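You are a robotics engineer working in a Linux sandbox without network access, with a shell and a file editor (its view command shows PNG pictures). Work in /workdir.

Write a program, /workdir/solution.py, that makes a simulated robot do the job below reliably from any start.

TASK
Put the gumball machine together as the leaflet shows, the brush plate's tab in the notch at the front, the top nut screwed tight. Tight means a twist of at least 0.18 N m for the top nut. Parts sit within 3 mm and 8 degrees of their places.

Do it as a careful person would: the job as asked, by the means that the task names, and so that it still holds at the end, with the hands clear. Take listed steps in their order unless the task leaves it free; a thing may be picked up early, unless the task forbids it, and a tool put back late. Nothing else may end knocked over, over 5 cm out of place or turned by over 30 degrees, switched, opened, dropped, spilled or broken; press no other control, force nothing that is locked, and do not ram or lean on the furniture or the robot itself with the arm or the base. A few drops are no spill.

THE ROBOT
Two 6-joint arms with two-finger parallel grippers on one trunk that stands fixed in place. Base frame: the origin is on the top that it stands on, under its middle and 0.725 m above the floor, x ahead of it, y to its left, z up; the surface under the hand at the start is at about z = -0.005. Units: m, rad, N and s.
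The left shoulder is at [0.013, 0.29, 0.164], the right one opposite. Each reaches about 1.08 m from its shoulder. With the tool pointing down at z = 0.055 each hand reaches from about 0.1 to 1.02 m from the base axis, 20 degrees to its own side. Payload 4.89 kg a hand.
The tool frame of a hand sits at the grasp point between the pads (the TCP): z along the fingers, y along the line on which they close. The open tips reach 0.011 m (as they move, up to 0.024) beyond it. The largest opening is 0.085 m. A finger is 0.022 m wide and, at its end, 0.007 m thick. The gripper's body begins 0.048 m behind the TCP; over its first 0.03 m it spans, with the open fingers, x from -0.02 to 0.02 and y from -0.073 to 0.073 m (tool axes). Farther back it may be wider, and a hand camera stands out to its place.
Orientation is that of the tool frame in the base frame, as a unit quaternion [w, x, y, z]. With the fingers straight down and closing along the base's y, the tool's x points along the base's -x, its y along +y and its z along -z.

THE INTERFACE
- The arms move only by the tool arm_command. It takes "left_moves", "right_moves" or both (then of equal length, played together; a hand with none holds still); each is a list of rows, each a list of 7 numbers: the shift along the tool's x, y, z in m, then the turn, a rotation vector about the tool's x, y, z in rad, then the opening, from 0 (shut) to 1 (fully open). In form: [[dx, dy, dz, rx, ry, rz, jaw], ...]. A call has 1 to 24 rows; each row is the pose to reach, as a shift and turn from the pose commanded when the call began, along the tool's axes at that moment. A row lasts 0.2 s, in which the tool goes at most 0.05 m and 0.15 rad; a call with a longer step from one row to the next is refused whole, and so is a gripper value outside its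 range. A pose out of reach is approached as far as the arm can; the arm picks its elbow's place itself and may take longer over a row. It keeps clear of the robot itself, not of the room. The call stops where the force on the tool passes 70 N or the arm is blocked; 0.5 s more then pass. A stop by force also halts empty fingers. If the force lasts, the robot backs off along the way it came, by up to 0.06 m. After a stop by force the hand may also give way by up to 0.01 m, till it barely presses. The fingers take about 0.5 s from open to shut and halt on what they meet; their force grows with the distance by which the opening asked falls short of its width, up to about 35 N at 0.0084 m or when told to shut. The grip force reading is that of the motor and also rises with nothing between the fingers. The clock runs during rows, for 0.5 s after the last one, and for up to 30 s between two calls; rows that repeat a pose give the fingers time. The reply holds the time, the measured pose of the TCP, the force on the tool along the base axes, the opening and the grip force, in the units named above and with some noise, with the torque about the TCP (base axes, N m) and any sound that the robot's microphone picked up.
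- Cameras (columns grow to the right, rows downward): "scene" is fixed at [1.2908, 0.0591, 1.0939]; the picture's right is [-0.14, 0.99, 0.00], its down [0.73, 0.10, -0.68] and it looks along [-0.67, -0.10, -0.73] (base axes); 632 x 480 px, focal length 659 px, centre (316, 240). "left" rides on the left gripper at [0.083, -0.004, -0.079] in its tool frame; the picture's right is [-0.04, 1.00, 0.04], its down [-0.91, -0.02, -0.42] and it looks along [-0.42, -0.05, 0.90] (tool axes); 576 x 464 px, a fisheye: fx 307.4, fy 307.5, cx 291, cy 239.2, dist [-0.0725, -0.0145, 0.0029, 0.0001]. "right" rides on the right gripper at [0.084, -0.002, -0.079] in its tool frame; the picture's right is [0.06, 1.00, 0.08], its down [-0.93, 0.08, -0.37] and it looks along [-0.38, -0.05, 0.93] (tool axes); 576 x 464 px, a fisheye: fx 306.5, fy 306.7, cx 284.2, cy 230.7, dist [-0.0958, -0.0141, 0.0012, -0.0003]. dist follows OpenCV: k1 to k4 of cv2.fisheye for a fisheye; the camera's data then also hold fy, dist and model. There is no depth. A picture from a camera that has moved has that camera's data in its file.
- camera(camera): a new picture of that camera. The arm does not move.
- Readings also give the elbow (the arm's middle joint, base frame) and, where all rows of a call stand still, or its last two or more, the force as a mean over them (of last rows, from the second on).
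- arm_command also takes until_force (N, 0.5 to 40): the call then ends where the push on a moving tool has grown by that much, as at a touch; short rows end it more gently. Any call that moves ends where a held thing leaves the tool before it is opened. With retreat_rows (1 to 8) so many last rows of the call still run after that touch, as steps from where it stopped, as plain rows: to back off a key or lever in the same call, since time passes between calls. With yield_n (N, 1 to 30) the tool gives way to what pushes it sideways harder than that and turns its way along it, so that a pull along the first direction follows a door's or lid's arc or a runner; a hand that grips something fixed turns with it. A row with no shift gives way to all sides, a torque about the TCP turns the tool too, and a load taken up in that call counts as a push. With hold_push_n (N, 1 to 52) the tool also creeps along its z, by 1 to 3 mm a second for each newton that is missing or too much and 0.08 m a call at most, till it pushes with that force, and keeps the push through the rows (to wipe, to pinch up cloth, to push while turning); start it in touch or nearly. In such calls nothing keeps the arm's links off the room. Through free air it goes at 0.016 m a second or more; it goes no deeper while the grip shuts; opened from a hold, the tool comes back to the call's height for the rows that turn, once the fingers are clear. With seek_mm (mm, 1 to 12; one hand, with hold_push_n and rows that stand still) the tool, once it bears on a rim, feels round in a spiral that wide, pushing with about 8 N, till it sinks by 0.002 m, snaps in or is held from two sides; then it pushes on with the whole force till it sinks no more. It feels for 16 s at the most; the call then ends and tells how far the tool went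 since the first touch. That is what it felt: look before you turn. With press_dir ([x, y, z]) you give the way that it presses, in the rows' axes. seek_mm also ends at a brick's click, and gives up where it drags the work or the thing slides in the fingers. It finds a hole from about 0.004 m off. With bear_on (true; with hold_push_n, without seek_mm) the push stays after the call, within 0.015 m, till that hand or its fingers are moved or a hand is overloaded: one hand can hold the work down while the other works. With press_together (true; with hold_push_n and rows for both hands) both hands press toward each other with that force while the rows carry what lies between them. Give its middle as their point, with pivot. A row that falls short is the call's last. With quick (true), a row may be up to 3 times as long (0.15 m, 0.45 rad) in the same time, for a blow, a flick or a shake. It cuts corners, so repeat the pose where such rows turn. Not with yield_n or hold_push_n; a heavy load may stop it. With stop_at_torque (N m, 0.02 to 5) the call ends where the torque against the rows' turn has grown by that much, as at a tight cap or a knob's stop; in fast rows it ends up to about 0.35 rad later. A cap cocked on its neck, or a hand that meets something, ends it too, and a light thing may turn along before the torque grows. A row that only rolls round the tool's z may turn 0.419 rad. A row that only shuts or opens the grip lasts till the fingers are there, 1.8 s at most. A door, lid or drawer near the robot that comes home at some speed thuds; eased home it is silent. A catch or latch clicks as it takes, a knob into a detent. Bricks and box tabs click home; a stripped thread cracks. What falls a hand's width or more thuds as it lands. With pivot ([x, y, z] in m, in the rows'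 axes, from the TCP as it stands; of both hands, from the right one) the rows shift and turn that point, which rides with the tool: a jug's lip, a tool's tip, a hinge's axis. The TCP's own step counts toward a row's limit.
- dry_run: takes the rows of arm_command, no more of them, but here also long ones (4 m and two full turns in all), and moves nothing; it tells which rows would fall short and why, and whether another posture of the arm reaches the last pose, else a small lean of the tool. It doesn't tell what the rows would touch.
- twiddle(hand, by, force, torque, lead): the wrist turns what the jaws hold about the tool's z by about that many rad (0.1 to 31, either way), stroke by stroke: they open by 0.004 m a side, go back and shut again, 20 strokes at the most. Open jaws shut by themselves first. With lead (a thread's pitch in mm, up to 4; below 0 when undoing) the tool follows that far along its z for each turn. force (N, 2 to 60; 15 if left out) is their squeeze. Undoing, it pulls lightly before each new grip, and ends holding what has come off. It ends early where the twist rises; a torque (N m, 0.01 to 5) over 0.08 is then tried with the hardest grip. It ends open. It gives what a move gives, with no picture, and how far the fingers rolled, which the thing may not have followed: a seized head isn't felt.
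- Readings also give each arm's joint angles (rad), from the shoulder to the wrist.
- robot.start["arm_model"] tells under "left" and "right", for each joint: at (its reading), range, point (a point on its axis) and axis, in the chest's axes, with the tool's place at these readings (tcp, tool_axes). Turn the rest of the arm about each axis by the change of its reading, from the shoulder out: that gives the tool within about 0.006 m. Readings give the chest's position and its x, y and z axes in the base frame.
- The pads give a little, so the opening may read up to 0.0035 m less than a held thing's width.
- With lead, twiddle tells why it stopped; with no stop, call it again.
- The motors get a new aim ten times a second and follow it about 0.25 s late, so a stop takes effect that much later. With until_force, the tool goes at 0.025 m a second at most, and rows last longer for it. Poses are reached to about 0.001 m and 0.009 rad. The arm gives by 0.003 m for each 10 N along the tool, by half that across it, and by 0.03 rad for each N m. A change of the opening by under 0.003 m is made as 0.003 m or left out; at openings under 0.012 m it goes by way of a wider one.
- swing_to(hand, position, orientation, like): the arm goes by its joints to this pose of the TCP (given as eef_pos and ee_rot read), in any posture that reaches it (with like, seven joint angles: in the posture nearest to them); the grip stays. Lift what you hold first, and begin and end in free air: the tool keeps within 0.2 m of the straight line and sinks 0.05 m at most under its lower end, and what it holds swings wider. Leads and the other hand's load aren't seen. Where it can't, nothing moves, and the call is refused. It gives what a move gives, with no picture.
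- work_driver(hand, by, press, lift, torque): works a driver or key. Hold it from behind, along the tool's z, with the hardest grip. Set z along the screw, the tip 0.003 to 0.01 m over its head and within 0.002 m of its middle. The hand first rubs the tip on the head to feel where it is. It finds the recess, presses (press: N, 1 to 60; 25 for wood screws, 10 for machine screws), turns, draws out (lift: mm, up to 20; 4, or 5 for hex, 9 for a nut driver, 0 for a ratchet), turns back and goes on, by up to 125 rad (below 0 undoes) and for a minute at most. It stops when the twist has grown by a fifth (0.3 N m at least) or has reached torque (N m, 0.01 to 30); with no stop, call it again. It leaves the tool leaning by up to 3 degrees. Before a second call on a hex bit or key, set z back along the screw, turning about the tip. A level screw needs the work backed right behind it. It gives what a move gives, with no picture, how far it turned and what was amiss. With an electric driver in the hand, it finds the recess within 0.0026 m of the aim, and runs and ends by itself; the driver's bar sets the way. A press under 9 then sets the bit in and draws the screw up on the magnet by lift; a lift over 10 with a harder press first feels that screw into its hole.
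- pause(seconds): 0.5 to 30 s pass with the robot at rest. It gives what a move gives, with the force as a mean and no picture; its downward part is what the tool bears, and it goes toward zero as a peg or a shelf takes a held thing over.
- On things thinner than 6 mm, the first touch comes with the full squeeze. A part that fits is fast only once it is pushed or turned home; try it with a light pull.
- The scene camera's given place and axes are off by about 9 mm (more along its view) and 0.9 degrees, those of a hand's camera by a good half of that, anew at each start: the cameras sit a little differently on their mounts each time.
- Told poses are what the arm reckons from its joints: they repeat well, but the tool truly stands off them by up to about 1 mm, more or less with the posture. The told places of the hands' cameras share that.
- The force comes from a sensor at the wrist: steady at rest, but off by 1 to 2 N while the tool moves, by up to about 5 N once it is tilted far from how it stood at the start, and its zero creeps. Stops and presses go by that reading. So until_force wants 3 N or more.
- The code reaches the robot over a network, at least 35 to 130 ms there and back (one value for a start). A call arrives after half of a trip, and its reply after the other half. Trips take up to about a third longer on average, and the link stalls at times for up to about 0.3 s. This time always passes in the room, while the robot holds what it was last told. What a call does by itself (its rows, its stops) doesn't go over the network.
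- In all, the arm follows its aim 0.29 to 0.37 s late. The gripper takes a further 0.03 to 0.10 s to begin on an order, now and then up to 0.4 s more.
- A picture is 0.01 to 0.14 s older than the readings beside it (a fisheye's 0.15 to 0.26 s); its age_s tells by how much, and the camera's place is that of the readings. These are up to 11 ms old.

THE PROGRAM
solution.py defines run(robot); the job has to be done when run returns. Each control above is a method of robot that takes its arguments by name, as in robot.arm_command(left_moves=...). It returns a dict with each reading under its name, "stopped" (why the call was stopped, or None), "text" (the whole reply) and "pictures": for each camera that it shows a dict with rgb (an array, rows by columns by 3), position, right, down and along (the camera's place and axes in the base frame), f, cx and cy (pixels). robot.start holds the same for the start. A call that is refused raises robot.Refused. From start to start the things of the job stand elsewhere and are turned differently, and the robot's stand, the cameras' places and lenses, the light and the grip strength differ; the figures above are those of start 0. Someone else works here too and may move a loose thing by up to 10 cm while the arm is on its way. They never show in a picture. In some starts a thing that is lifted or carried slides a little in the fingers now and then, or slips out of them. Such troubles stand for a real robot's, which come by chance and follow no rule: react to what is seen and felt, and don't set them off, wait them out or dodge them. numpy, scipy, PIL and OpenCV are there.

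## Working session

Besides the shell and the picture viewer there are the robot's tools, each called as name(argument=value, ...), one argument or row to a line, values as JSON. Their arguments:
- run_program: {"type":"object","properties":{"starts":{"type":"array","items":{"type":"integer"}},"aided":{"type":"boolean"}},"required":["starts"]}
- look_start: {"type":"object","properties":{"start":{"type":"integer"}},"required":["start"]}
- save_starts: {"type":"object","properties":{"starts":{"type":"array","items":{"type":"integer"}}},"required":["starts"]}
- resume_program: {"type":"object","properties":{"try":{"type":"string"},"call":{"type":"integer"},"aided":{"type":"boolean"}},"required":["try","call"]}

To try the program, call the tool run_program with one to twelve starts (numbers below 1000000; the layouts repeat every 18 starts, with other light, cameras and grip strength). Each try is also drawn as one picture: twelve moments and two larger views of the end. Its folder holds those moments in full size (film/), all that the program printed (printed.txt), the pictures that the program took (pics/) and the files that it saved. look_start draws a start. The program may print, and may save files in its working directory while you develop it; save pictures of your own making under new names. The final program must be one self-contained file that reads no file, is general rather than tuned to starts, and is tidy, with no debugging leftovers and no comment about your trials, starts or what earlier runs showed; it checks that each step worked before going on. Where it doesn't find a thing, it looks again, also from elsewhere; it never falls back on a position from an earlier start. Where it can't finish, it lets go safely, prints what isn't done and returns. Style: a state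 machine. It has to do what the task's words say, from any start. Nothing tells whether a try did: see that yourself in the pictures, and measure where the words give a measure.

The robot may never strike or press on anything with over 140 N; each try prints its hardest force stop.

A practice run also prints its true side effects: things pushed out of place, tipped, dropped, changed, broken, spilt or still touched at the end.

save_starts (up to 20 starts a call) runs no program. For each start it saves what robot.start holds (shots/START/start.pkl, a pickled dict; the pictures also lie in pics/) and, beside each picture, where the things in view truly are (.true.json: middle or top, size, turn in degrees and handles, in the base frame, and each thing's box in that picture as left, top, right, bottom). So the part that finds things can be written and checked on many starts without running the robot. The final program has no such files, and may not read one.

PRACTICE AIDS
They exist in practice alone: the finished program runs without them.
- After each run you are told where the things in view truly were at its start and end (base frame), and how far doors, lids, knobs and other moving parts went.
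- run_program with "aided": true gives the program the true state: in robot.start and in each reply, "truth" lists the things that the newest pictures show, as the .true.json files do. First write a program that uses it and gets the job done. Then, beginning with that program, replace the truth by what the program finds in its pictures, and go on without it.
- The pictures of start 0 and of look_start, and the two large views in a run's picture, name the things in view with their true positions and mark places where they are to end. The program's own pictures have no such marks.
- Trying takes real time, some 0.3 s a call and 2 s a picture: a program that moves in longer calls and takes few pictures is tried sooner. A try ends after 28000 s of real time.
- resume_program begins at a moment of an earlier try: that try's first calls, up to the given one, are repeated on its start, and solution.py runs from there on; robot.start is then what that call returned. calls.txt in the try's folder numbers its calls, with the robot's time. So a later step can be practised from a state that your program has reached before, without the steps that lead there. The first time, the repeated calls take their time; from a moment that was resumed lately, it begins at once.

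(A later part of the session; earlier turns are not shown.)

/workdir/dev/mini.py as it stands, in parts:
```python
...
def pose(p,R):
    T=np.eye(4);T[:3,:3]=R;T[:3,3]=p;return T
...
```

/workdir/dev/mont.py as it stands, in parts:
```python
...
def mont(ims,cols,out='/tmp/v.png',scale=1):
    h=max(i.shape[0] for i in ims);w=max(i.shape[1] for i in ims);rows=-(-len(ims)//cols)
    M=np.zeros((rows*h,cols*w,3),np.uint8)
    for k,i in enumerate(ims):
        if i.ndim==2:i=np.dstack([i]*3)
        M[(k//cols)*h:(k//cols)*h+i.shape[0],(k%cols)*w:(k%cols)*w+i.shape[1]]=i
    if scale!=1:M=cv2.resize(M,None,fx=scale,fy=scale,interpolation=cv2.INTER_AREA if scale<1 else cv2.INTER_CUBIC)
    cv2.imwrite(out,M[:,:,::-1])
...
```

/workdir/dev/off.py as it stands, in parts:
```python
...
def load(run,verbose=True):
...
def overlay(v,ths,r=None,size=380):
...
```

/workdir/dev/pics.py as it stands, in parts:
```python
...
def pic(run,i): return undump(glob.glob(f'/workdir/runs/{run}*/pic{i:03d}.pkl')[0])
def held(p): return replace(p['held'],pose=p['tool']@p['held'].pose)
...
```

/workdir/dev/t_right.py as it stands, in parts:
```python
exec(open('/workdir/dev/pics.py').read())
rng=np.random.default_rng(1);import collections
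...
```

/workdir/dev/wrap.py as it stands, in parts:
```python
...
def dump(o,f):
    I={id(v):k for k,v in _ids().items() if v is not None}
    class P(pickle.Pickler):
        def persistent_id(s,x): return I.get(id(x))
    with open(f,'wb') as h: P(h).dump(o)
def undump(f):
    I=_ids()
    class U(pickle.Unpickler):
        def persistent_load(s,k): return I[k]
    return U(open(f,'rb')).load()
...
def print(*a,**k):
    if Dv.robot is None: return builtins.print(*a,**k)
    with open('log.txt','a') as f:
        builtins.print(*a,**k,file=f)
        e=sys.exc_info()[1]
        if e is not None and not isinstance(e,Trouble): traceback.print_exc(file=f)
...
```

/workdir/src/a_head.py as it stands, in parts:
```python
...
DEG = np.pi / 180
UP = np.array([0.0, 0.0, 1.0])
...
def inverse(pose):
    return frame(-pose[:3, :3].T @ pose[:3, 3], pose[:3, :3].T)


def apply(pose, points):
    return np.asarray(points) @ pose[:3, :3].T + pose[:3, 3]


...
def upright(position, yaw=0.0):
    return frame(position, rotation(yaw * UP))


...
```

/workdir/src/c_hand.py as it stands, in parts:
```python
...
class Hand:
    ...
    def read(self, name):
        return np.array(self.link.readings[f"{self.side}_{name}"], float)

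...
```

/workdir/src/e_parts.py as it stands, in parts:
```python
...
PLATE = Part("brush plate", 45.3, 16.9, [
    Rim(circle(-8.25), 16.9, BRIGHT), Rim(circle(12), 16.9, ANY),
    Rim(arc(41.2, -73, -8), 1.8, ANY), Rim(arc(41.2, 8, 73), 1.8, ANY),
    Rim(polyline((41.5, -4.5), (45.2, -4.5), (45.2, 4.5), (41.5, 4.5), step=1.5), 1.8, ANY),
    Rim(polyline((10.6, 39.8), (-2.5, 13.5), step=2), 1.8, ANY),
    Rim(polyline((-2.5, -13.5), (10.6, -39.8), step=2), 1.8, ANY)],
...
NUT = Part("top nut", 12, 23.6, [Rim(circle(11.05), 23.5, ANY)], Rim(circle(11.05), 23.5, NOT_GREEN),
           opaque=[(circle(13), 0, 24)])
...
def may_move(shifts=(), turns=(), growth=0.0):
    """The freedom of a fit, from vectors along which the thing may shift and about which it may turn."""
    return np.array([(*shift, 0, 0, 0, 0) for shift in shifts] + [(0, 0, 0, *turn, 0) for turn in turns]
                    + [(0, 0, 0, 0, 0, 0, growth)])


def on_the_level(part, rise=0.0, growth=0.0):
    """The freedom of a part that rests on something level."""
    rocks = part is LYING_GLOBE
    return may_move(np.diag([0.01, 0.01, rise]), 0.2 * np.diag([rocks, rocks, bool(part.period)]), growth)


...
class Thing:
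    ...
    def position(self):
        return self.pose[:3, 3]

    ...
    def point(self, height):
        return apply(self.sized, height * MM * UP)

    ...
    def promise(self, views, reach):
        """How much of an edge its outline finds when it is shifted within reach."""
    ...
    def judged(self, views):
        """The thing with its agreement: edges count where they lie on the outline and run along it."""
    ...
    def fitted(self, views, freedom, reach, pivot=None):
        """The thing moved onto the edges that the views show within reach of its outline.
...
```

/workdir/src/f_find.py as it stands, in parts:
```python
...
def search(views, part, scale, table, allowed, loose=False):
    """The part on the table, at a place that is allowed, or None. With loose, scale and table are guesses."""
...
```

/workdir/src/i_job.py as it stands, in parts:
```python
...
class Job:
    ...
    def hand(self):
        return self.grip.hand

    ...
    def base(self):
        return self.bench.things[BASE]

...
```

View /tmp/v.png

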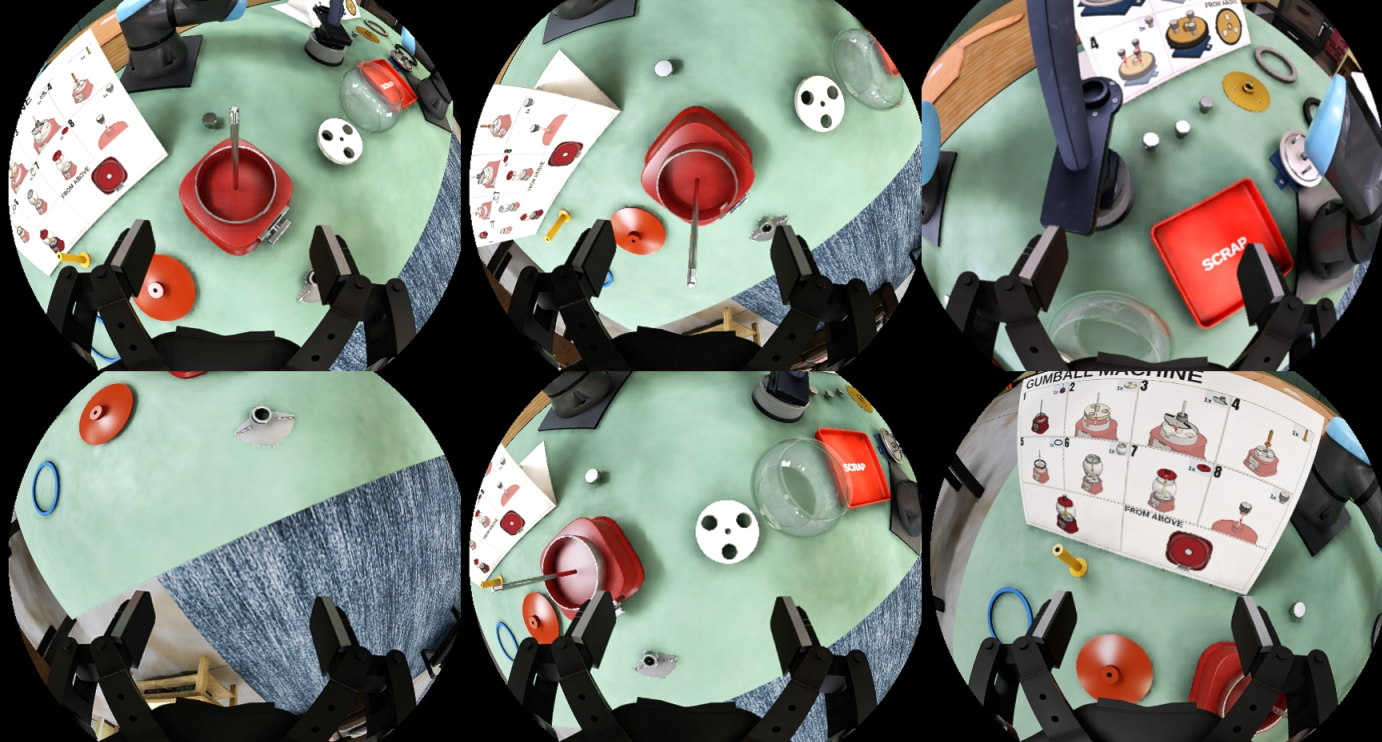

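```bash
cd /workdir; f(){ sed -n "$2p" runs/044_start$1/log.txt | sed -e 's/    feel True h \([0-9.]*\) df.*/T\1/' -e 's/    feel False h \([0-9.]*\) df.*/F\1/' | cut -c1-150 | awk '/^[TF][0-9]/{printf "%s ",$0;p=1;next}{if(p)print "";p=0;print}'; echo; }; echo 150; f 150 178,240; echo 151; f 151 218,312; echo 160;  f 160 156,212
```

```text
150
    fit top nut pic 94 agree 0.85 seen 1.00 shift [-0.2  1.1  0. ] yaw 0.0 true-est [-0. -0.  0.] tall +0
    fit top nut pic 95 agree 0.77 seen 1.00 shift [0.  0.3 0. ] yaw 0.0 true-est [-0. -1.  0.] tall +0
[call 329 t 636 real 780] 6 GRASP
    fit top nut pic 96 agree 0.90 seen 0.77 shift [-0.6 -0.1  0. ] yaw 0.0 true-est [ 1. -0.  0.] tall +0
    hold pic 97 agree 0.85 free 0.90 slide [ 0.1 -0.  -0. ] turn [-0. -0.  0.] true-est [-0. -0.  0.] tall -1
[call 337 t 645 real 788] 6 CARRY
    route [[0.44, -0.09, 0.03, 0.39], [0.44, -0.09, 0.1, 0.39], [0.51, -0.12, 0.1, 0.13], [0.51, -0.12, 0.25, 0.13], [0.62, -0.18, 0.25, 0.13]]
[call 339 t 653 real 796] 6 AIM
    hold pic 98 agree 0.71 free 0.76 slide [-0.2  0.3 -0. ] turn [ 0. -0. -0.] true-est [-0. -1.  0.] tall -1
    fit lid pic 100 agree 0.74 seen 2.00 shift [ 0.1 -0.1 -0.1] yaw 0.0 true-est [-1. -1.  0.] tall -0
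    SLID pic 101 agree 0.65 free 0.82 slide [1.9 0.1 0. ] turn [0. 0. 0.] true-est [ 2. -1. -2.] tall +0
[call 346 t 661 real 807] 6 LOWER
    hold pic 102 agree 0.86 free 0.86 slide [ 0.3  0.5 -0. ] turn [-0. -0. -0.] true-est [ 2. -1. -2.] tall +1
T229.1 T229.0 T229.0 T228.9 T228.7 T228.0 T230.6 T230.3 T230.3 T230.2 T229.6 T226.2 T226.2 T226.3 T226.1 T225.9 T226.0 T226.2 T226.2 T226.1 T226.0 T226.1 T226.1 T225.9 T226.2 T226.0 T226.1 T226.0 
LOWER: the top nut does not go down to its seat
[call 404 t 726 real 1000] 6 RETRY
[call 405 t 728 real 1004] 6 AIM
    SLID pic 103 agree 0.45 free 0.65 slide [2.1 0.1 0. ] turn [ 0. -0. -0.] true-est [ 4. -1. -4.] tall -1
    fit lid pic 105 agree 0.77 seen 2.00 shift [-0.9  0.  -0. ] yaw 0.0 true-est [-1. -1.  0.] tall -0
    hold pic 106 agree 0.53 free 0.60 slide [ 0.2 -0.2 -0. ] turn [-0.  0.  0.] true-est [ 4. -1. -4.] tall +0
[call 412 t 736 real 1015] 6 LOWER
    SLID pic 107 agree 0.77 free 0.76 slide [-1.9 -0.3  2. ] turn [-1.5  2.5 -0.2] true-est [ 1. -1. -1.] tall +0
T228.5 T228.7 T228.5 T228.4 T227.1 T225.4 T224.3 
[call 428 t 754 real 1053] 6 SCREW
T223.9 
[call 433 t 767 real 1100] 6 TIGHTEN
    twiddle 0.28 14.992 None
    twiddle 0.28 14.992 None
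    twiddle 0.28 3.944 the twist at the wrist rose to the torque asked for
    twiddle 0.28 0.279 the twist at the wrist rose to the torque asked for

151
    fit top nut pic 106 agree 0.63 seen 0.85 shift [0.2 0.7 0. ] yaw 0.0 true-est [-1. -2. -0.] tall -0
    hold pic 107 agree 0.68 free 0.73 slide [-0.3 -0.   0. ] turn [0. 0. 0.] true-est [-1. -2. -0.] tall -0
[call 393 t 740 real 936] 6 CARRY
    route [[0.39, 0.22, 0.03, 1.18], [0.39, 0.22, 0.15, 1.18], [0.35, 0.18, 0.15, 1.18], [0.35, 0.18, 0.24, 1.18], [0.27, 0.09, 0.24, 1.18]]
[call 395 t 748 real 945] 6 AIM
    SLID pic 108 agree 0.71 free 0.80 slide [ 0.5 -0.1 -1.2] turn [-1.  -7.   0.1] true-est [-1. -1. -0.] tall -0
    fit lid pic 110 agree 0.79 seen 2.00 shift [-0.4  0.   0.7] yaw 0.0 true-est [-1. -0. -1.] tall -1
    hold pic 111 agree 0.64 free 0.77 slide [0.5 0.4 0.1] turn [-0. -0.  0.] true-est [ 0. -1. -1.] tall +4
[call 402 t 756 real 956] 6 LOWER
    hold pic 112 agree 0.70 free 0.80 slide [ 0.1 -0.3  0. ] turn [ 0. -0. -0.] true-est [ 0. -1. -1.] tall +4
T226.8 T227.0 T227.2 T227.3 T227.0 T227.2 T226.8 T226.9 T226.8 T226.0 T226.7 T227.0 T226.9 T227.1 T227.2 T226.8 T226.7 
LOWER: the top nut does not go down to its seat
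[call 438 t 797 real 1037] 6 RETRY
[call 439 t 799 real 1040] 6 AIM
    SLID pic 113 agree 0.69 free 0.72 slide [ 2.8 -0.2 -2.6] turn [-1.7  8.7 -0.3] true-est [ 0.  1. -3.] tall +3
    fit lid pic 115 agree 0.76 seen 2.00 shift [-0.1  0.3  0.4] yaw 0.0 true-est [-0. -0. -1.] tall -1
    hold pic 116 agree 0.80 free 0.80 slide [ 0.2  0.3 -0. ] turn [0. 0. 0.] true-est [ 2.  2. -3.] tall +2
[call 446 t 806 real 1049] 6 LOWER
    hold pic 117 agree 0.75 free 0.80 slide [ 0.1  0.4 -0. ] turn [ 0.  0. -0.] true-est [ 2.  2. -3.] tall +2
T229.2 T229.2 T229.1 T229.0 T229.3 T228.5 T229.2 T229.0 T229.1 T229.2 T228.9 T228.8 T225.6 T227.6 T226.1 T226.0 T225.9 T228.4 T227.7 T228.6 T227.9 T228.4 T227.9 T227.9 T227.8 T228.3 T228.8 T228.1 T228.5 
LOWER: the top nut does not go down to its seat
[call 506 t 874 real 1198] 6 RECOVER
[call 507 t 875 real 1200] 6 SET_DOWN
    route planner
    hold pic 118 agree 0.60 free 0.70 slide [-0.9 -0.1  0. ] turn [ 0. -0.  0.] true-est [ 1.  1. -3.] tall +1
T2.9 
[call 514 t 891 real 1215] 6 SEEK
    fit base pic 120 agree 0.29 seen 2.00 shift [-0.7 -0.5  0. ] yaw 0.3 true-est [ 0.  1. -0.] tall -2 yaw 0
    find top nut pic 120 ('0.90', 0.0, array([0.3901, 0.2221, 0.006 ]), array([0., 0., 1.]), 'true-est [-0.  1. -0.] tall -0')
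    find top nut pic 120 ('0.90', 0.0, array([0.3901, 0.2221, 0.006 ]), array([0., 0., 1.]), 'true-est [-0.  1. -0.] tall -0')
    find top nut pic 122 ('0.65', 0.0, array([0.3903, 0.2223, 0.006 ]), array([0., 0., 1.]), 'true-est [-0.  1. -0.] tall -0')
[call 523 t 915 real 1238] 6 CHOOSE
    grip right (0, -11) 0 yaws 0 0 room 15 
[call 523 t 915 real 1238] 6 APPROACH
    fit top nut pic 123 agree 1.00 seen 1.00 shift [0.2 0.2 0. ] yaw 0.0 true-est [-1.  0. -0.] tall -0
    fit top nut pic 124 agree 0.88 seen 1.00 shift [0.5 0.4 0. ] yaw 0.0 true-est [-1.  0. -0.] tall -0
[call 528 t 926 real 1247] 6 GRASP
    fit top nut pic 125 agree 0.70 seen 0.77 shift [ 0.7 -0.4  0. ] yaw 0.0 true-est [-2.  0. -0.] tall -0
    hold pic 126 agree 0.69 free 0.88 slide [-0.2 -0.  -0.1] turn [-0.2 -0.   0. ] true-est [-2.  0. -0.] tall -0
[call 536 t 935 real 1255] 6 CARRY
    route [[0.39, 0.22, 0.03, -0.0], [0.39, 0.22, 0.1, -0.0], [0.39, 0.12, 0.1, -0.0], [0.39, 0.12, 0.24, -0.0], [0.27, 0.09, 0.24, -0.0]]
[call 538 t 943 real 1264] 6 AIM
    hold pic 127 agree 0.85 free 0.95 slide [0.6 0.2 0. ] turn [-0. -0. -0.] true-est [-2.  0. -0.] tall +1
    fit lid pic 129 agree 0.78 seen 2.00 shift [0.3 0.7 0.2] yaw 0.0 true-est [-0.  0. -1.] tall -1
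    hold pic 130 agree 0.80 free 0.98 slide [-0. -0. -0.] turn [ 0. -0. -0.] true-est [-1.  0.  0.] tall -0
[call 545 t 951 real 1275] 6 LOWER
    hold pic 131 agree 0.72 free 0.89 slide [-0.4  0.1 -0. ] turn [-0. -0.  0.] true-est [-2.  0.  0.] tall -0
T223.9 
[call 549 t 956 real 1281] 6 SCREW
T222.8 
[call 554 t 969 real 1328] 6 TIGHTEN

160
T185.4 
[call 287 t 564 real 694] 5 RELEASE
[call 290 t 568 real 700] 5 INSPECT
    fit base pic 88 agree 0.74 seen 0.85 shift [0.  0.3 1.9] yaw -0.2 true-est [-2.  2. -1.] tall -1 yaw 0
    sits True lid pic 88 agree 0.82 seen 3.0 off [ 0.4 -1.   0.3] tilt 0.6 yaw 0.0 true-est [-1. -0. -0.] tall +0
[call 296 t 574 real 708] 5 NEXT
[call 296 t 574 real 708] 6 CHOOSE
    grip right (0, -11) 0 yaws 60 412 room 30 
[call 296 t 574 real 708] 6 APPROACH
    fit top nut pic 89 agree 0.92 seen 1.00 shift [ 0.8 -0.5  0. ] yaw 0.0 true-est [-1. -0.  1.] tall -0
    fit top nut pic 90 agree 0.73 seen 1.00 shift [0.1 0.2 0. ] yaw 0.0 true-est [-2. -0.  1.] tall -0
[call 302 t 587 real 717] 6 GRASP
    fit top nut pic 91 agree 0.65 seen 0.77 shift [1.6 0.6 0. ] yaw 0.0 true-est [-3. -1.  1.] tall -0
    hold pic 92 agree 0.74 free 0.82 slide [-0.7 -0.  -0. ] turn [ 0. -0. -0.] true-est [-3. -2.  1.] tall -0
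[call 310 t 597 real 726] 6 CARRY
    route [[0.3, 0.29, 0.04, 1.04], [0.3, 0.29, 0.11, 1.04], [0.29, 0.19, 0.11, 0.98], [0.29, 0.19, 0.24, 0.98], [0.27, 0.07, 0.24, 0.92]]
[call 312 t 605 real 734] 6 AIM
    hold pic 93 agree 0.63 free 0.65 slide [ 0.5  0.  -0. ] turn [-0. -0.  0.] true-est [-3. -1.  1.] tall +1
    fit lid pic 95 agree 0.77 seen 2.00 shift [-0.2 -0.1  0.8] yaw 0.0 true-est [-1. -0. -1.] tall +0
    hold pic 96 agree 0.58 free 0.65 slide [-0.1  0.3 -0. ] turn [ 0.  0. -0.] true-est [-2. -1.  1.] tall -0
[call 319 t 613 real 745] 6 LOWER
    hold pic 97 agree 0.64 free 0.66 slide [-0.1  0.  -0. ] turn [ 0. -0. -0.] true-est [-3. -2.  0.] tall -0
T225.7 T225.6 T225.5 T225.6 T225.7 T225.5 T225.6 T225.5 T224.8 T225.3 T225.5 T225.5 T225.4 T225.5 T225.3 T225.4 T225.1 
LOWER: the top nut does not go down to its seat
[call 355 t 657 real 827] 6 RETRY
[call 356 t 659 real 830] 6 AIM
    hold pic 98 agree 0.46 free 0.61 slide [0.2 0.3 0. ] turn [0. 0. 0.] true-est [-2. -2.  1.] tall +1
    fit lid pic 100 agree 0.82 seen 2.00 shift [0.2 0.  0.9] yaw 0.0 true-est [-1. -0. -1.] tall +0
    hold pic 101 agree 0.47 free 0.57 slide [0.1 0.1 0. ] turn [-0. -0. -0.] true-est [-2. -2.  1.] tall -0
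[call 363 t 667 real 841] 6 LOWER
    hold pic 102 agree 0.50 free 0.52 slide [-0.4  0.1  0. ] turn [ 0. -0.  0.] true-est [-2. -3.  1.] tall +1
T225.3 T225.1 T225.1 T225.1 T224.8 T225.0 T225.0 T225.1 T220.5 
[call 383 t 692 real 888] 6 SCREW
```

```bash
cd /workdir; f(){ sed -n "$2p" runs/044_start$1/log.txt | sed -e 's/    feel True h \([0-9.]*\) df.*/T\1/' -e 's/    feel False h \([0-9.]*\) df.*/F\1/' | cut -c1-150 | awk '/^[TF][0-9]/{printf "%s ",$0;p=1;next}{if(p)print "";p=0;print}'; echo; }; f 157 183,266; for s in 152 154 155 156 157 158 159 161; do echo -n "$s: "; awk '/ 6 LOWER/{p=1;s=""} / 6 SCREW/{p=0} p&&/feel/{s=s" "substr($2,1,1)$4} p&&/pic/{s=s" "$0} END{print s}' runs/044_start$s/log.txt | cut -c1-330; done
```

```text
    fit gasket pic 95 agree 0.80 seen 0.67 shift [0.7 1.  0. ] yaw 0.0 true-est [-1. -2.  2.] tall +1
    hold pic 96 agree 0.76 free 0.84 slide [-0.   0.1 -0. ] turn [ 0. -0.  0.] true-est [-1. -2.  2.] tall -0
[call 352 t 730 real 799] 3 CARRY
    route [[0.73, -0.43, 0.04, -1.32], [0.73, -0.43, 0.03, -1.32], [0.77, -0.19, 0.03, -0.79], [0.77, -0.19, 0.25, -0.79], [0.65, -0.08, 0.25, -0.79]]
[call 354 t 740 real 810] 3 AIM
    SLID pic 97 agree 0.65 free 0.73 slide [-3.5 -0.2  2.2] turn [ 0.6 -0.9  0.8] true-est [-0. -2.  2.] tall +3
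    fit base pic 99 agree 0.77 seen 1.37 shift [-0.2 -0.   1.7] yaw -0.4 true-est [-0. -1. -0.] tall -1 yaw 1
    hold pic 100 agree 0.68 free 0.78 slide [-0.1 -0.2 -0.2] turn [-0.  0. -0.] true-est [ 1. -2.  2.] tall +2
[call 362 t 750 real 823] 3 LOWER
    hold pic 101 agree 0.55 free 0.63 slide [0.1 0.2 0.1] turn [ 0. -0. -0.] true-est [ 0. -2.  2.] tall +3
T89.2 
[call 367 t 761 real 840] 3 RELEASE
[call 370 t 766 real 846] 3 PRESS
F89.7 F82.4 T81.6 T81.9 T81.5 T82.0 T81.6 T82.2 T81.5 T82.1 T81.2 T82.4 
PRESS: the gasket does not go home
[call 421 t 916 real 1020] 3 RECOVER
[call 426 t 923 real 1025] 3 SEEK
    fit base pic 103 agree 0.74 seen 2.00 shift [0.1 0.2 0. ] yaw 0.0 true-est [-0.  0.  2.] tall -1 yaw 1
    find gasket pic 103 False
[call 432 t 939 real 1038] 3 PRESS
F89.4 F80.8 T81.3 T81.0 T81.0 T81.2 F81.1 
PRESS: the left arm fell short
[call 461 t 1024 real 1133] 3 RECOVER
[call 466 t 1031 real 1137] 3 SEEK
    fit base pic 105 agree 0.74 seen 2.00 shift [0.2 0.5 0. ] yaw 0.5 true-est [-0. -1.  2.] tall -1 yaw 0
    find gasket pic 105 False
[call 471 t 1042 real 1147] 3 PRESS
F89.7 F81.0 T81.0 T81.3 T81.2 T80.9 F81.0 
PRESS: the left arm fell short
[call 500 t 1124 real 1236] 3 RECOVER
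[call 505 t 1132 real 1240] 3 SEEK
    fit base pic 107 agree 0.74 seen 2.00 shift [ 0.2 -0.   0. ] yaw -0.2 true-est [-1. -1.  2.] tall -1 yaw 1
    find gasket pic 107 False
[call 510 t 1143 real 1250] 3 PRESS
F88.6 F81.1 T81.1 T81.4 T81.2 F81.0 
PRESS: the left arm fell short
[call 535 t 1212 real 1327] 3 RECOVER
[call 540 t 1219 real 1332] 3 SEEK
    fit base pic 109 agree 0.77 seen 2.00 shift [ 0.1 -0.   0. ] yaw 0.3 true-est [-1. -1.  2.] tall -1 yaw 0
    find gasket pic 109 False
[call 545 t 1230 real 1340] 3 PRESS
F89.4 F81.3 T80.8 T81.2 T80.8 T81.2 T80.8 
[call 575 t 1315 real 1429] 3 INSPECT
    fit base pic 112 agree 0.70 seen 2.48 shift [-0.1 -0.1  0.8] yaw -0.1 true-est [-1. -1.  1.] tall -1 yaw 0
    sits True gasket pic 112 agree 0.98 seen 3.0 off [1.  0.4 0.8] tilt 2.1 yaw -0.0 true-est [ 1. -1.  2.] tall +1
[call 581 t 1321 real 1436] 3 NEXT
[call 581 t 1321 real 1436] 4 CHOOSE
    grip right (42, -1) -1 yaws 322 660 room 46 
[call 581 t 1321 real 1436] 4 APPROACH
    fit globe pic 113 agree 0.88 seen 0.85 shift [ 0.5 -0.8  0. ] yaw 0.0 true-est [ 0. -1.  2.] tall -1

152:      hold pic 93 agree 0.68 free 0.78 slide [-0.3  0.4  0. ] turn [-0.  0. -0.] true-est [-0. -1.  1.] tall -0 T222.0
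154:      hold pic 145 agree 0.70 free 0.60 slide [-0.2 -0.2 -0. ] turn [-0. -0.  0.] true-est [ 1.  1. -1.] tall +2 T226.3 T225.9 T226.9 T226.7 T225.6 T225.1 T223.5
155:      hold pic 108 agree 0.68 free 0.73 slide [-0.2  0.  -0. ] turn [ 0.  0. -0.] true-est [-1.  0.  0.] tall -1 T224.6 T222.8
156:      hold pic 98 agree 0.53 free 0.71 slide [-0.7  0.1  0. ] turn [-0. -0. -0.] true-est [-0. -1.  1.] tall +0 T226.7 T226.7 T226.7 T225.2 T226.2 T224.9 T227.0 T227.0 T225.9 T223.2
157:      hold pic 145 agree 0.75 free 0.79 slide [ 0.9 -0.1 -0. ] turn [ 0. -0. -0.] true-est [-1.  0.  2.] tall +0 T224.6 T222.5
158:      hold pic 98 agree 0.70 free 0.76 slide [ 0.1  0.2 -0. ] turn [-0.  0. -0.] true-est [-1.  3.  1.] tall -0 T224.2
159:      hold pic 113 agree 0.67 free 0.84 slide [ 0.1  0.1 -0. ] turn [ 0. -0.  0.] true-est [ 1. -0. -1.] tall -0 T227.9 T227.4 T227.7 T227.0 T226.2 T226.4 T226.7 T226.0 T226.9 T224.0
161:      hold pic 105 agree 0.59 free 0.68 slide [ 0.1 -0.1 -0. ] turn [ 0.  0. -0.] true-est [ 1. -1. -0.] tall +0 T226.8 T226.5 T227.5 T227.2 T226.3 T225.7 T227.6 T227.3 T227.3 T227.2 T226.6 T227.3 T223.3
```

```bash
cd /workdir; cat > dev/t_nut3.py <<'E'
import sys; sys.argv=['x']
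exec(open('dev/pics.py').read())
for s in range(150,162):
    run=f'044_start{s}';L=open(f'runs/{run}/log.txt').read().split('\n')
    k=[i for i,l in enumerate(L) if l.endswith('6 SCREW')]
    if not k: continue
    k=k[-1];c=int(L[k].split()[1]);j=undump(f'runs/{run}/state{c}.pkl')[0]
    g=[i for i,l in enumerate(L[:k]) if l.endswith('6 GRASP')][-1];n=int(re.search(r'pic (\d+)',L[g+1] if 'fit' in L[g+1] else L[g+2])[1])
    P=[pic(run,i) for i in (n-2,n-1,n)];P=[p for p in P if p['state'] in('APPROACH','GRASP')];V=[p['view'] for p in P]
    t=P[-2]['things'][NUT];T=inverse(P[-1]['tool'])
    one=t.fitted(V[-1:],on_the_level(NUT),0.005);hov=t.fitted(V[:1],on_the_level(NUT),0.005);tri=t.fitted(V,on_the_level(NUT,0.005),0.005)
    rod=apply(inverse(j.hand.pose()),j.base.point(222))
    print(s,j.hand.side,'rod in tool',(rod[:2]*1e3).round(1),'load',(j.hand.load.position[:2]*1e3).round(1),*[(apply(T,x.position)[:2]*1e3).round(1) for x in(one,hov,tri)],'dz %.1f ag %.2f'%((tri.position-t.position)[2]*1e3,tri.agreement),re.search(r'true-est \[.*?\]',L[g+1]+L[g+2])[0])
E
python dev/t_nut3.py; for d in runs/04[14]*; do awk '/3 PRESS/{p=1;s=""} /3 (INSPECT|RECOVER)/{if(p)print s;p=0} p&&/feel/{s=s" "substr($2,1,1)$4}' $d/log.txt | head -1; done; sed -n 28,56p runs/044_start157/log.txt | cut -c1-140
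```

```text
150 right rod in tool [2.2 0.1] load [3.5 0.6] [ 0.5 -0.2] [-0.  -0.6] [-0.1 -0.5] dz -0.3 ag 0.82 true-est [ 1. -0.  0.]
151 right rod in tool [ 0.5 -0.1] load [-0.5 -0.2] [-0.4 -0.4] [ 0.7 -0.5] [ 1.9 -0.4] dz 2.4 ag 0.93 true-est [-2.  0. -0.]
152 left rod in tool [-0.7  0.7] load [-0.9  0.2] [-0.3  0.5] [1.1 0.7] [1.7 0.8] dz 1.5 ag 0.64 true-est [-1. -0.  1.]
154 right rod in tool [0.  0.7] load [-0.8 -0.5] [-0.8  0.2] [-0.5 -0.7] [-0.3 -0.4] dz 0.3 ag 0.60 true-est [ 0.  1. -0.]
155 right rod in tool [-0.3 -0.2] load [-1.   0.2] [-0.5 -0. ] [-0.2 -0.6] [ 0.3 -0.6] dz 1.1 ag 0.85 true-est [-0. -0.  1.]
156 right rod in tool [ 0.8 -0.3] load [-0.4  0.3] [-0.3  0.1] [ 1.  -0.5] [ 1.9 -0.5] dz 1.7 ag 0.93 true-est [-0. -2.  1.]
157 left rod in tool [-0.1  0.1] load [-0.5 -0. ] [-1.1  0.1] [ 0.7 -0.6] [ 1.9 -0.2] dz 2.9 ag 0.70 true-est [-1.  1.  2.]
158 left rod in tool [0.3 0.3] load [-0.6  0.2] [-0.5 -0.1] [0.4 0.1] [1.6 0.1] dz 2.2 ag 0.83 true-est [-1.  3.  1.]
159 left rod in tool [ 0.  -1.2] load [ 0.7 -0.2] [ 0.4 -0.4] [-0.2 -1.1] [-0.4 -0.5] dz -0.8 ag 0.78 true-est [ 1. -1. -1.]
160 right rod in tool [ 0.9 -1.1] load [-1.4  0.2] [-0.9 -0.5] [0.6 0.5] [1.7 0.4] dz 2.1 ag 0.68 true-est [-3. -1.  1.]
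161 right rod in tool [-0.6  0.3] load [0.2 0.2] [0.2 0.3] [-0.4 -0.5] [-0.7 -0. ] dz -0.7 ag 0.80 true-est [ 0. -1. -1.]
 F89.6 F81.7 T79.0 T79.5 T79.0 T79.5 T78.9
 F91.9 F83.8 F80.4 T80.2
 F89.3 F81.0 T80.7 T80.7 T80.7 T80.5 T80.7
 F91.0 F84.4 F81.3 F80.6 T81.0
 F90.4 T89.2 F82.3 F80.3 T80.1 T80.8
 F89.1 F79.9 T78.5 T77.8 T78.8 T77.8 T78.9
 F89.3 F79.8 T80.5 T79.6 T80.4 T79.3 T80.5
 F89.7 F83.1 F79.4 T78.5 T79.4 T78.9 T79.2 T78.9
 F90.7 F83.3 T80.0 T79.3 T80.1 T79.5 T79.9 T79.4
 F88.9 F82.6 T80.5 T80.5 T80.1 T80.1 T80.1 T80.3
 F89.9 F81.8 T79.8 T79.4 T79.7 T79.5 T79.7
 F90.9 F82.2 T80.0 T80.1 T79.8 T80.4 T80.3 T80.1
 F88.8 F79.2 T79.5 T78.8 T79.1 T78.7 T79.3
 F90.8 F82.7 T79.9 T79.4 T79.7 T79.5 T79.8 T79.4
 F89.3 F83.0 T81.4 T80.9 T81.3 T81.3 T81.3 T81.1
 F89.7 F82.4 T81.6 T81.9 T81.5 T82.0 T81.6 T82.2 T81.5 T82.1 T81.2 T82.4
 F89.3 F80.1 T80.5 T80.0 T80.5 T79.9 F80.4
 F89.9 F80.3 T78.7 T78.9 T78.9 T79.1 T78.7
 T98.8 F89.4 F84.3 F79.5 T79.9 T79.2 T79.8 T79.4 T79.6
 F90.3 F81.3 T79.7 T79.6 T79.5 T79.8 T79.8
    hold pic 27 agree 0.87 free 0.94 slide [-0.1 -0.1 -0.1] turn [ 0.3  0.  -0.3] true-est [-1. -1.  2.] tall +1 yaw 0
[call 84 t 201 real 245] 0 CARRY
    route planner
[call 88 t 222 real 271] 0 AIM
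    hold pic 28 agree 0.71 free 0.89 slide [-0.1 -0.1 -0.2] turn [ 0.2 -0.  -0.2] true-est [-1.  1.  3.] tall -0 yaw 0
    fit base pic 30 agree 0.88 seen 1.30 shift [ 0.5 -0.7  1. ] yaw 0.3 true-est [-1. -0.  1.] tall -1 yaw 0
    hold pic 31 agree 0.81 free 0.89 slide [-0.2  0.  -0.3] turn [ 0.1  0.  -0.1] true-est [-0.  0.  2.] tall -0 yaw 0
[call 95 t 230 real 288] 0 LOWER
    hold pic 32 agree 0.77 free 0.89 slide [ 0.2 -0.2  0.2] turn [ 0.  0. -0.] true-est [-1.  1.  2.] tall +1 yaw 0
    feel True h 201.2 df [0.2 0.5 1.6]
    feel True h 201.3 df [ 0.5 -0.4  0.3]
    feel True h 201.3 df [-0.4  0.3  1.5]
    feel True h 201.3 df [1.6 1.8 1.8]
    feel True h 201.5 df [3.  1.4 1.3]
    feel True h 201.5 df [-1.2  2.1  2. ]
    feel True h 201.3 df [-0.1  0.3  1.9]
    feel True h 201.2 df [2.7 3.3 0.9]
    feel True h 201.2 df [-2.4  0.7  2.8]
    feel True h 201.6 df [-0.1 -0.9  3.1]
    feel True h 201.6 df [-1.7 -0.8  3.4]
    feel True h 201.5 df [-1.1  0.5  1.4]
    feel True h 201.0 df [-2.9  1.5  0.8]
    feel True h 201.2 df [-3.   1.1  1.9]
    feel True h 201.1 df [-3.1 -0.6  2.2]
    feel True h 200.6 df [ 0.5  0.4 -0.1]
    feel True h 201.0 df [ 1.4 -1.1  1.9]
LOWER: the candy wheel does not go down to its seat
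[call 131 t 279 real 348] 0 RECOVER
[call 132 t 282 real 351] 0 SET_DOWN
```

```bash
cd /workdir; awk '/^--- (98|100) /{p=1} /^--- (99|101) /{p=0} p' runs/044_start157/replies.txt | grep -v chest | cut -c1-170; sed -n 19,21p runs/044_start157/log.txt; sed -n 56,76p runs/044_start157/log.txt | cut -c1-150; python dev/pics.py 044_start157 32 40 41
```

```text
--- 98 arm_command {}
time: 234.5
left_eef_pos: [0.1955, 0.2209, 0.4179]
left_ee_rot: [0.002, 0.111, 0.994, 0.002]
left_force: [0.8, 0.2, 0.5]
left_moment: [0.0, 0.12, 0.0]
left_width: 0.0848
left_grasp_force: 0.0
left_joint angles: [0.389, -0.653, 0.0, 1.808, 1.157, 1.576, 0.168]
left_elbow: [-0.182, 0.5121, 0.502]
right_eef_pos: [0.6436, -0.0651, 0.2653]
right_ee_rot: [0.248, 0.736, -0.529, 0.342]
right_force: [4.3, 1.5, -1.7]
right_moment: [-0.24, 0.34, -0.49]
right_width: 0.0144
right_grasp_force: 37.8
right_joint angles: [0.611, 0.634, 0.0, 1.073, 1.377, 2.395, -1.138]
right_elbow: [0.262, -0.2699, 0.5062]
right joints allow a turn about the tool's z of: [4.189, -1.92]
--- 100 arm_command {}
time: 239.4
left_eef_pos: [0.1955, 0.2209, 0.4179]
left_ee_rot: [0.002, 0.111, 0.994, 0.001]
left_force: [0.8, 0.5, 0.6]
left_moment: [-0.04, 0.13, 0.01]
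left_width: 0.0848
left_grasp_force: 0.0
left_joint angles: [0.389, -0.653, 0.0, 1.808, 1.157, 1.576, 0.168]
left_elbow: [-0.182, 0.5121, 0.502]
right_eef_pos: [0.6435, -0.0654, 0.2383]
right_ee_rot: [0.248, 0.736, -0.529, 0.342]
right_force: [4.0, 2.0, -0.6]
right_moment: [-0.17, 0.35, -0.49]
right_width: 0.0144
right_grasp_force: 37.6
right_joint angles: [0.609, 0.646, 0.0, 1.124, 1.442, 2.395, -1.138]
right_elbow: [0.266, -0.268, 0.504]
right joints allow a turn about the tool's z of: [4.189, -1.92]
    find candy wheel pic 21 ('0.97', 0.0, array([ 0.8393, -0.0612,  0.0087]), array([0., 0., 1.]), 'true-est [-0. -1.  2.] tall +1 yaw -0')
    find candy wheel pic 23 ('0.99', 0.0, array([ 0.8391, -0.0611,  0.0087]), array([0., 0., 1.]), 'true-est [-0. -1.  2.] tall +1 yaw -0')
[call 69 t 171 real 218] 0 CHOOSE
[call 132 t 282 real 351] 0 SET_DOWN
    route planner
    hold pic 33 agree 0.77 free 0.91 slide [ 0.1 -0.1  0.1] turn [ 1.   0.  -0.8] true-est [-0. -1.  2.] tall +1 yaw 0
    feel True h -0.1 df [-0.3 -0.8  0.5]
[call 141 t 308 real 383] 0 SEEK
    fit base pic 35 agree 0.85 seen 1.96 shift [-0.9  1.1  0. ] yaw 0.3 true-est [ 0. -1.  2.] tall -1 yaw 0
    find candy wheel pic 35 ('0.99', 0.0, array([ 0.8392, -0.0594,  0.0087]), array([0., 0., 1.]), 'true-est [-0. -2.  2.] tall +1 yaw 1')
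    find candy wheel pic 35 ('0.99', 0.0, array([ 0.8392, -0.0594,  0.0087]), array([0., 0., 1.]), 'true-est [-0. -2.  2.] tall +1 yaw 1')
    find candy wheel pic 37 ('0.97', 0.0, array([ 0.8389, -0.0596,  0.0087]), array([0., 0., 1.]), 'true-est [ 0. -1.  2.] tall +1 yaw 0')
[call 153 t 340 real 407] 0 CHOOSE
    grip left (50, 0) 0 yaws 92 179 room 20 
[call 153 t 340 real 408] 0 APPROACH
    fit candy wheel pic 38 agree 1.00 seen 1.00 shift [ 0.  -0.4  0. ] yaw 0.0 true-est [ 0. -1.  2.] tall +1 yaw 0
    fit candy wheel pic 39 agree 1.00 seen 1.00 shift [0.1 0.1 0. ] yaw -0.0 true-est [-0. -1.  2.] tall +1 yaw 0
[call 159 t 355 real 420] 0 GRASP
    fit candy wheel pic 40 agree 0.92 seen 0.56 shift [ 0.6 -1.2  0. ] yaw 0.2 true-est [ 0. -1.  2.] tall -0 yaw 0
    SLID pic 41 agree 1.00 free 1.00 slide [-28.8   0.3  23.6] turn [ 2.  -0.2 -1.5] true-est [ 1. -1.  2.] tall +3 yaw -0
GRASP: the candy wheel has slid in the fingers
[call 167 t 365 real 432] 0 RECOVER
    ! 168 stopped in row 1 (left hand): the held thing left the tool; the commanded pose is now the measured one
RECOVER: the candy wheel slipped out of the fingers
```

View /tmp/v.png

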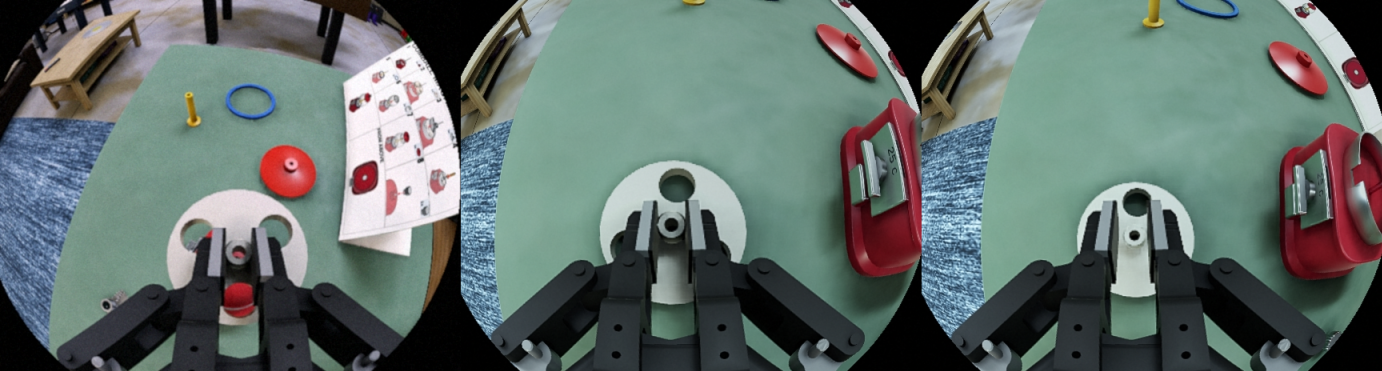

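```bash
cd /workdir; sed -n 26,100p runs/044_start151/log.txt | sed -e 's/    feel True h \([0-9.]*\) df.*/T\1/' -e 's/    feel False h \([0-9.]*\) df.*/F\1/' | cut -c1-150 | grep -v "route\|find" | awk '/^[TF][0-9]/{printf "%s ",$0;p=1;next}{if(p)print "";p=0;print}' | head -42; rm -f /tmp/v.png; python - <<'E'
import sys; sys.argv=['x']
exec(open('/workdir/dev/pics.py').read())
run='044_start151';ims=[]
p=pic(run,27);q=pic(run,28);v=p['view']
a=held(p);b=replace(q['held'],pose=p['tool']@q['held'].pose)
ims=[overlay(pic(run,26)['view'],held(pic(run,26)),r=100,size=480),overlay(v,a,r=100,size=480),overlay(v,b,r=100,size=480)]
for t in(a,b): print(t.judged([v]).agreement,t.judged([v]).seen,t.promise([v],.001))
mont(ims,3,scale=1)
E
```

```text
[call 69 t 158 real 221] 0 NEXT
[call 69 t 158 real 221] 1 CHOOSE
    grip right (56, 5) 0 yaws 121 312 room 11 
[call 69 t 158 real 221] 1 APPROACH
    fit brush plate pic 25 agree 0.92 seen 1.00 shift [0.  1.8 0. ] yaw 0.8 true-est [ 1. -0.  0.] tall -1 yaw -1
[call 73 t 171 real 231] 1 GRASP
    fit brush plate pic 26 agree 0.63 seen 0.59 shift [-0.2  0.5  0. ] yaw -0.9 true-est [2. 0. 0.] tall +0 yaw -4
    SLID pic 27 agree 0.66 free 0.61 slide [ 0.  -0.4  0.1] turn [-14.5   0.    9.9] true-est [ 0. -5.  0.] tall +0 yaw 14
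[call 81 t 181 real 242] 1 CARRY
[call 84 t 196 real 260] 1 AIM
    hold pic 28 agree 0.53 free 0.68 slide [-0.3 -0.1 -0.5] turn [-0. -0.  0.] true-est [-3.  5.  0.] tall +1 yaw 14
    fit base pic 30 agree 0.79 seen 1.50 shift [ 0.3  0.2 -0.1] yaw 0.3 true-est [-1.  1. -0.] tall -2 yaw -0
    hold pic 31 agree 0.57 free 0.64 slide [ 0.  -0.2  0. ] turn [ 0.2 -0.  -0.1] true-est [-3.  4. -0.] tall +0 yaw 14
[call 91 t 204 real 276] 1 LOWER
    hold pic 32 agree 0.55 free 0.66 slide [-0.  -0.1 -0. ] turn [-0.1  0.   0.1] true-est [-3.  4.  0.] tall +1 yaw 14
F185.9 F140.4 F95.5 T92.6 T90.1 T89.5 T88.8 T88.1 T87.1 T86.7 T86.2 T85.8 T86.7 T86.1 T86.3 T86.4 T85.7 T85.7 T85.6 
[call 128 t 259 real 361] 1 RELEASE
[call 131 t 264 real 365] 1 INSPECT
    fit base pic 35 agree 0.80 seen 2.17 shift [0.2 0.1 0.4] yaw 0.1 true-est [-1.  1. -1.] tall -2 yaw -0
    sits False brush plate pic 35 agree 0.85 seen 3.0 off [-0.6 -0.3  4.4] tilt 8.9 yaw 14.7 true-est [-4.  4.  6.] tall +12 yaw 15
INSPECT: the brush plate does not show in its place
[call 137 t 270 real 374] 1 RECOVER
[call 137 t 270 real 374] 1 SEEK
    fit base pic 37 agree 0.76 seen 2.00 shift [0.1 0.3 0. ] yaw -0.4 true-est [-1.  1. -0.] tall -2 yaw 0
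    sits False brush plate pic 37 agree 0.73 seen 2.0 off [-0.9 -0.5  3.8] tilt 9.2 yaw 15.2 true-est [-4.  4.  6.] tall +12 yaw 15
[call 141 t 277 real 382] 1 CHOOSE
    grip right (50, 0) 0 yaws 327 327 room 42 [ 0.2247 -0.1441]
[call 141 t 277 real 384] 1 APPROACH
[call 142 t 284 real 388] 1 GRASP
    fit brush plate pic 38 agree 0.44 seen 0.73 shift [-0.6  2.3  0. ] yaw 0.7 true-est [-0. -4.  0.] tall +22 yaw -10
    hold pic 39 agree 0.44 free 0.41 slide [0. 0. 0.] turn [0. 0. 0.] true-est [-1. -3. -0.] tall +22 yaw -10
GRASP: the brush plate does not show in the fingers
[call 150 t 295 real 402] 1 RECOVER
[call 150 t 295 real 402] 1 SET_DOWN
    SLID pic 40 agree 0.45 free 0.57 slide [ 0.2 -0.   0.3] turn [-17.4   3.1  12.7] true-est [ 1. -3.  1.] tall +16 yaw 13
T7.2 
[call 158 t 317 real 430] 1 SEEK
    fit base pic 42 agree 0.80 seen 1.86 shift [-1.   0.9  0. ] yaw 0.0 true-est [ 0.  0. -0.] tall -2 yaw 0
[call 169 t 344 real 454] 1 CHOOSE
    grip right (56, 5) 0 yaws 103 282 room 9 
[call 169 t 344 real 454] 1 APPROACH
    fit brush plate pic 45 agree 0.92 seen 1.00 shift [-0.   0.9  0. ] yaw 1.1 true-est [1. 0. 0.] tall -1 yaw -0
0.48233592481272647 0.59375 4.074030230519999
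0.6610169477184716 0.4609375 4.548016537388839
```

View /tmp/v.png

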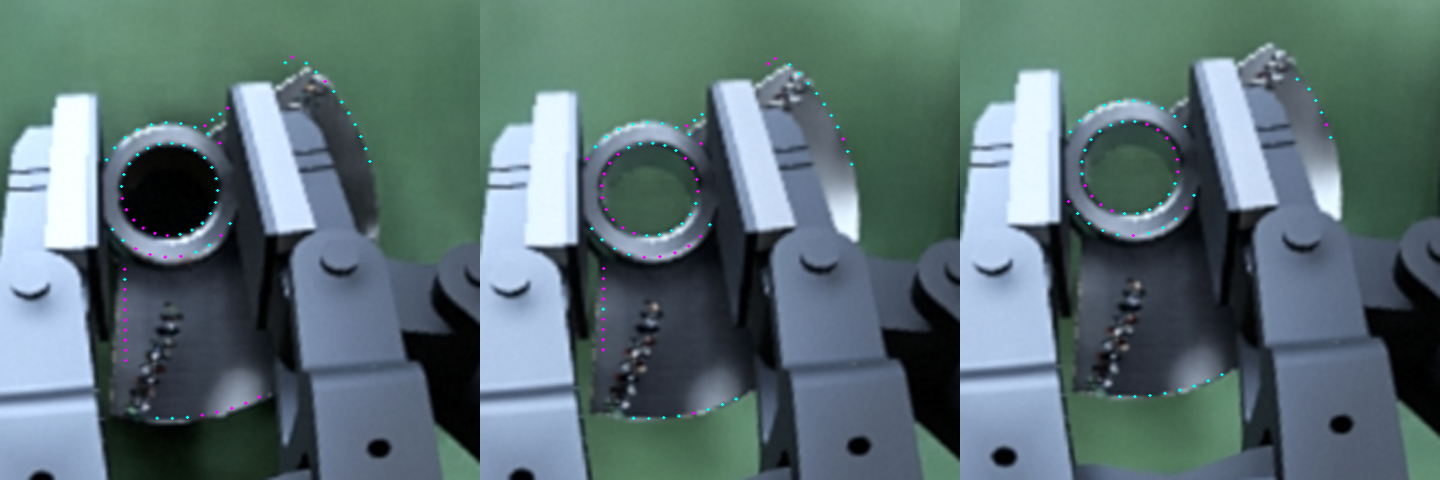

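```bash
cd /workdir; cat > dev/t_plate2.py <<'E'
import sys; sys.argv=['x']
exec(open('dev/pics.py').read())
out=[]
spins=np.arange(-21,21.1,1.5)
for d in sorted(glob.glob('runs/04[14]_*')+glob.glob('runs/037_*')):
    run=d[5:];step=None;first=True
    for l in open(d+'/log.txt'):
        if l.startswith('[call'): step=l.split()[-2]
        m=re.match(r'    (hold|SLID) pic (\d+).*tall ([+-]\d+) yaw (-?\d+)',l)
        if not m or step!='1' or int(m[3])>5: continue
        i=int(m[2]);p=pic(run,i);q=pic(run,i+1)
        if not q['held'] or q['held'].part is not PLATE: continue
        v=p['view'];t=replace(q['held'],pose=p['tool']@q['held'].pose@upright((0,0,0),int(m[4])*DEG))
        across=p['tool'][:3,1];fr=may_move([0.0003*across,0.001*np.cross(across,UP)])
        G=[replace(t,pose=t.pose@upright((0,0,0),s*DEG)) for s in spins]
        pr=np.array([g.promise([v],.001) for g in G]);F=[g.fitted([v],fr,.001) for g in G]
        out.append((run,i,p['state'],int(m[4]),pr,np.array([f.agreement for f in F]),np.array([f.seen for f in F])))
pickle.dump(out,open('/tmp/pl.pkl','wb'))
E
python dev/t_plate2.py; cat > /tmp/a.py <<'E'
import pickle,numpy as np
O=pickle.load(open('/tmp/pl.pkl','rb'));spins=np.arange(-21,21.1,1.5)
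V={'promise':lambda p,a,s:p,'p*s':lambda p,a,s:p*s,'(p-2)s':lambda p,a,s:(p-2)*s,'(p-3)s':lambda p,a,s:(p-3)*s,'a':lambda p,a,s:a,'a*s':lambda p,a,s:a*s,'(a-.3)s':lambda p,a,s:(a-.3)*s}
for st in('GRASP','AIM'):
    print(st,'as run',' '.join('%3d'%o[3] for o in O if o[2]==st))
    for k,f in V.items(): e=np.array([spins[np.argmax(f(*o[4:]))] for o in O if o[2]==st]);print('%12s'%k,' '.join('%3.0f'%x for x in e),'|',(abs(e)>3.1).sum(),len(e))
E
python /tmp/a.py
```

```text
Traceback (most recent call last):
  File "/workdir/dev/t_plate2.py", line 7, in <module>
    for l in open(d+'/log.txt'):
             ~~~~^^^^^^^^^^^^^^
FileNotFoundError: [Errno 2] No such file or directory: 'runs/037_start36/log.txt'
Traceback (most recent call last):
  File "/tmp/a.py", line 2, in <module>
    O=pickle.load(open('/tmp/pl.pkl','rb'));spins=np.arange(-21,21.1,1.5)
                  ~~~~^^^^^^^^^^^^^^^^^^^^
FileNotFoundError: [Errno 2] No such file or directory: '/tmp/pl.pkl'
```

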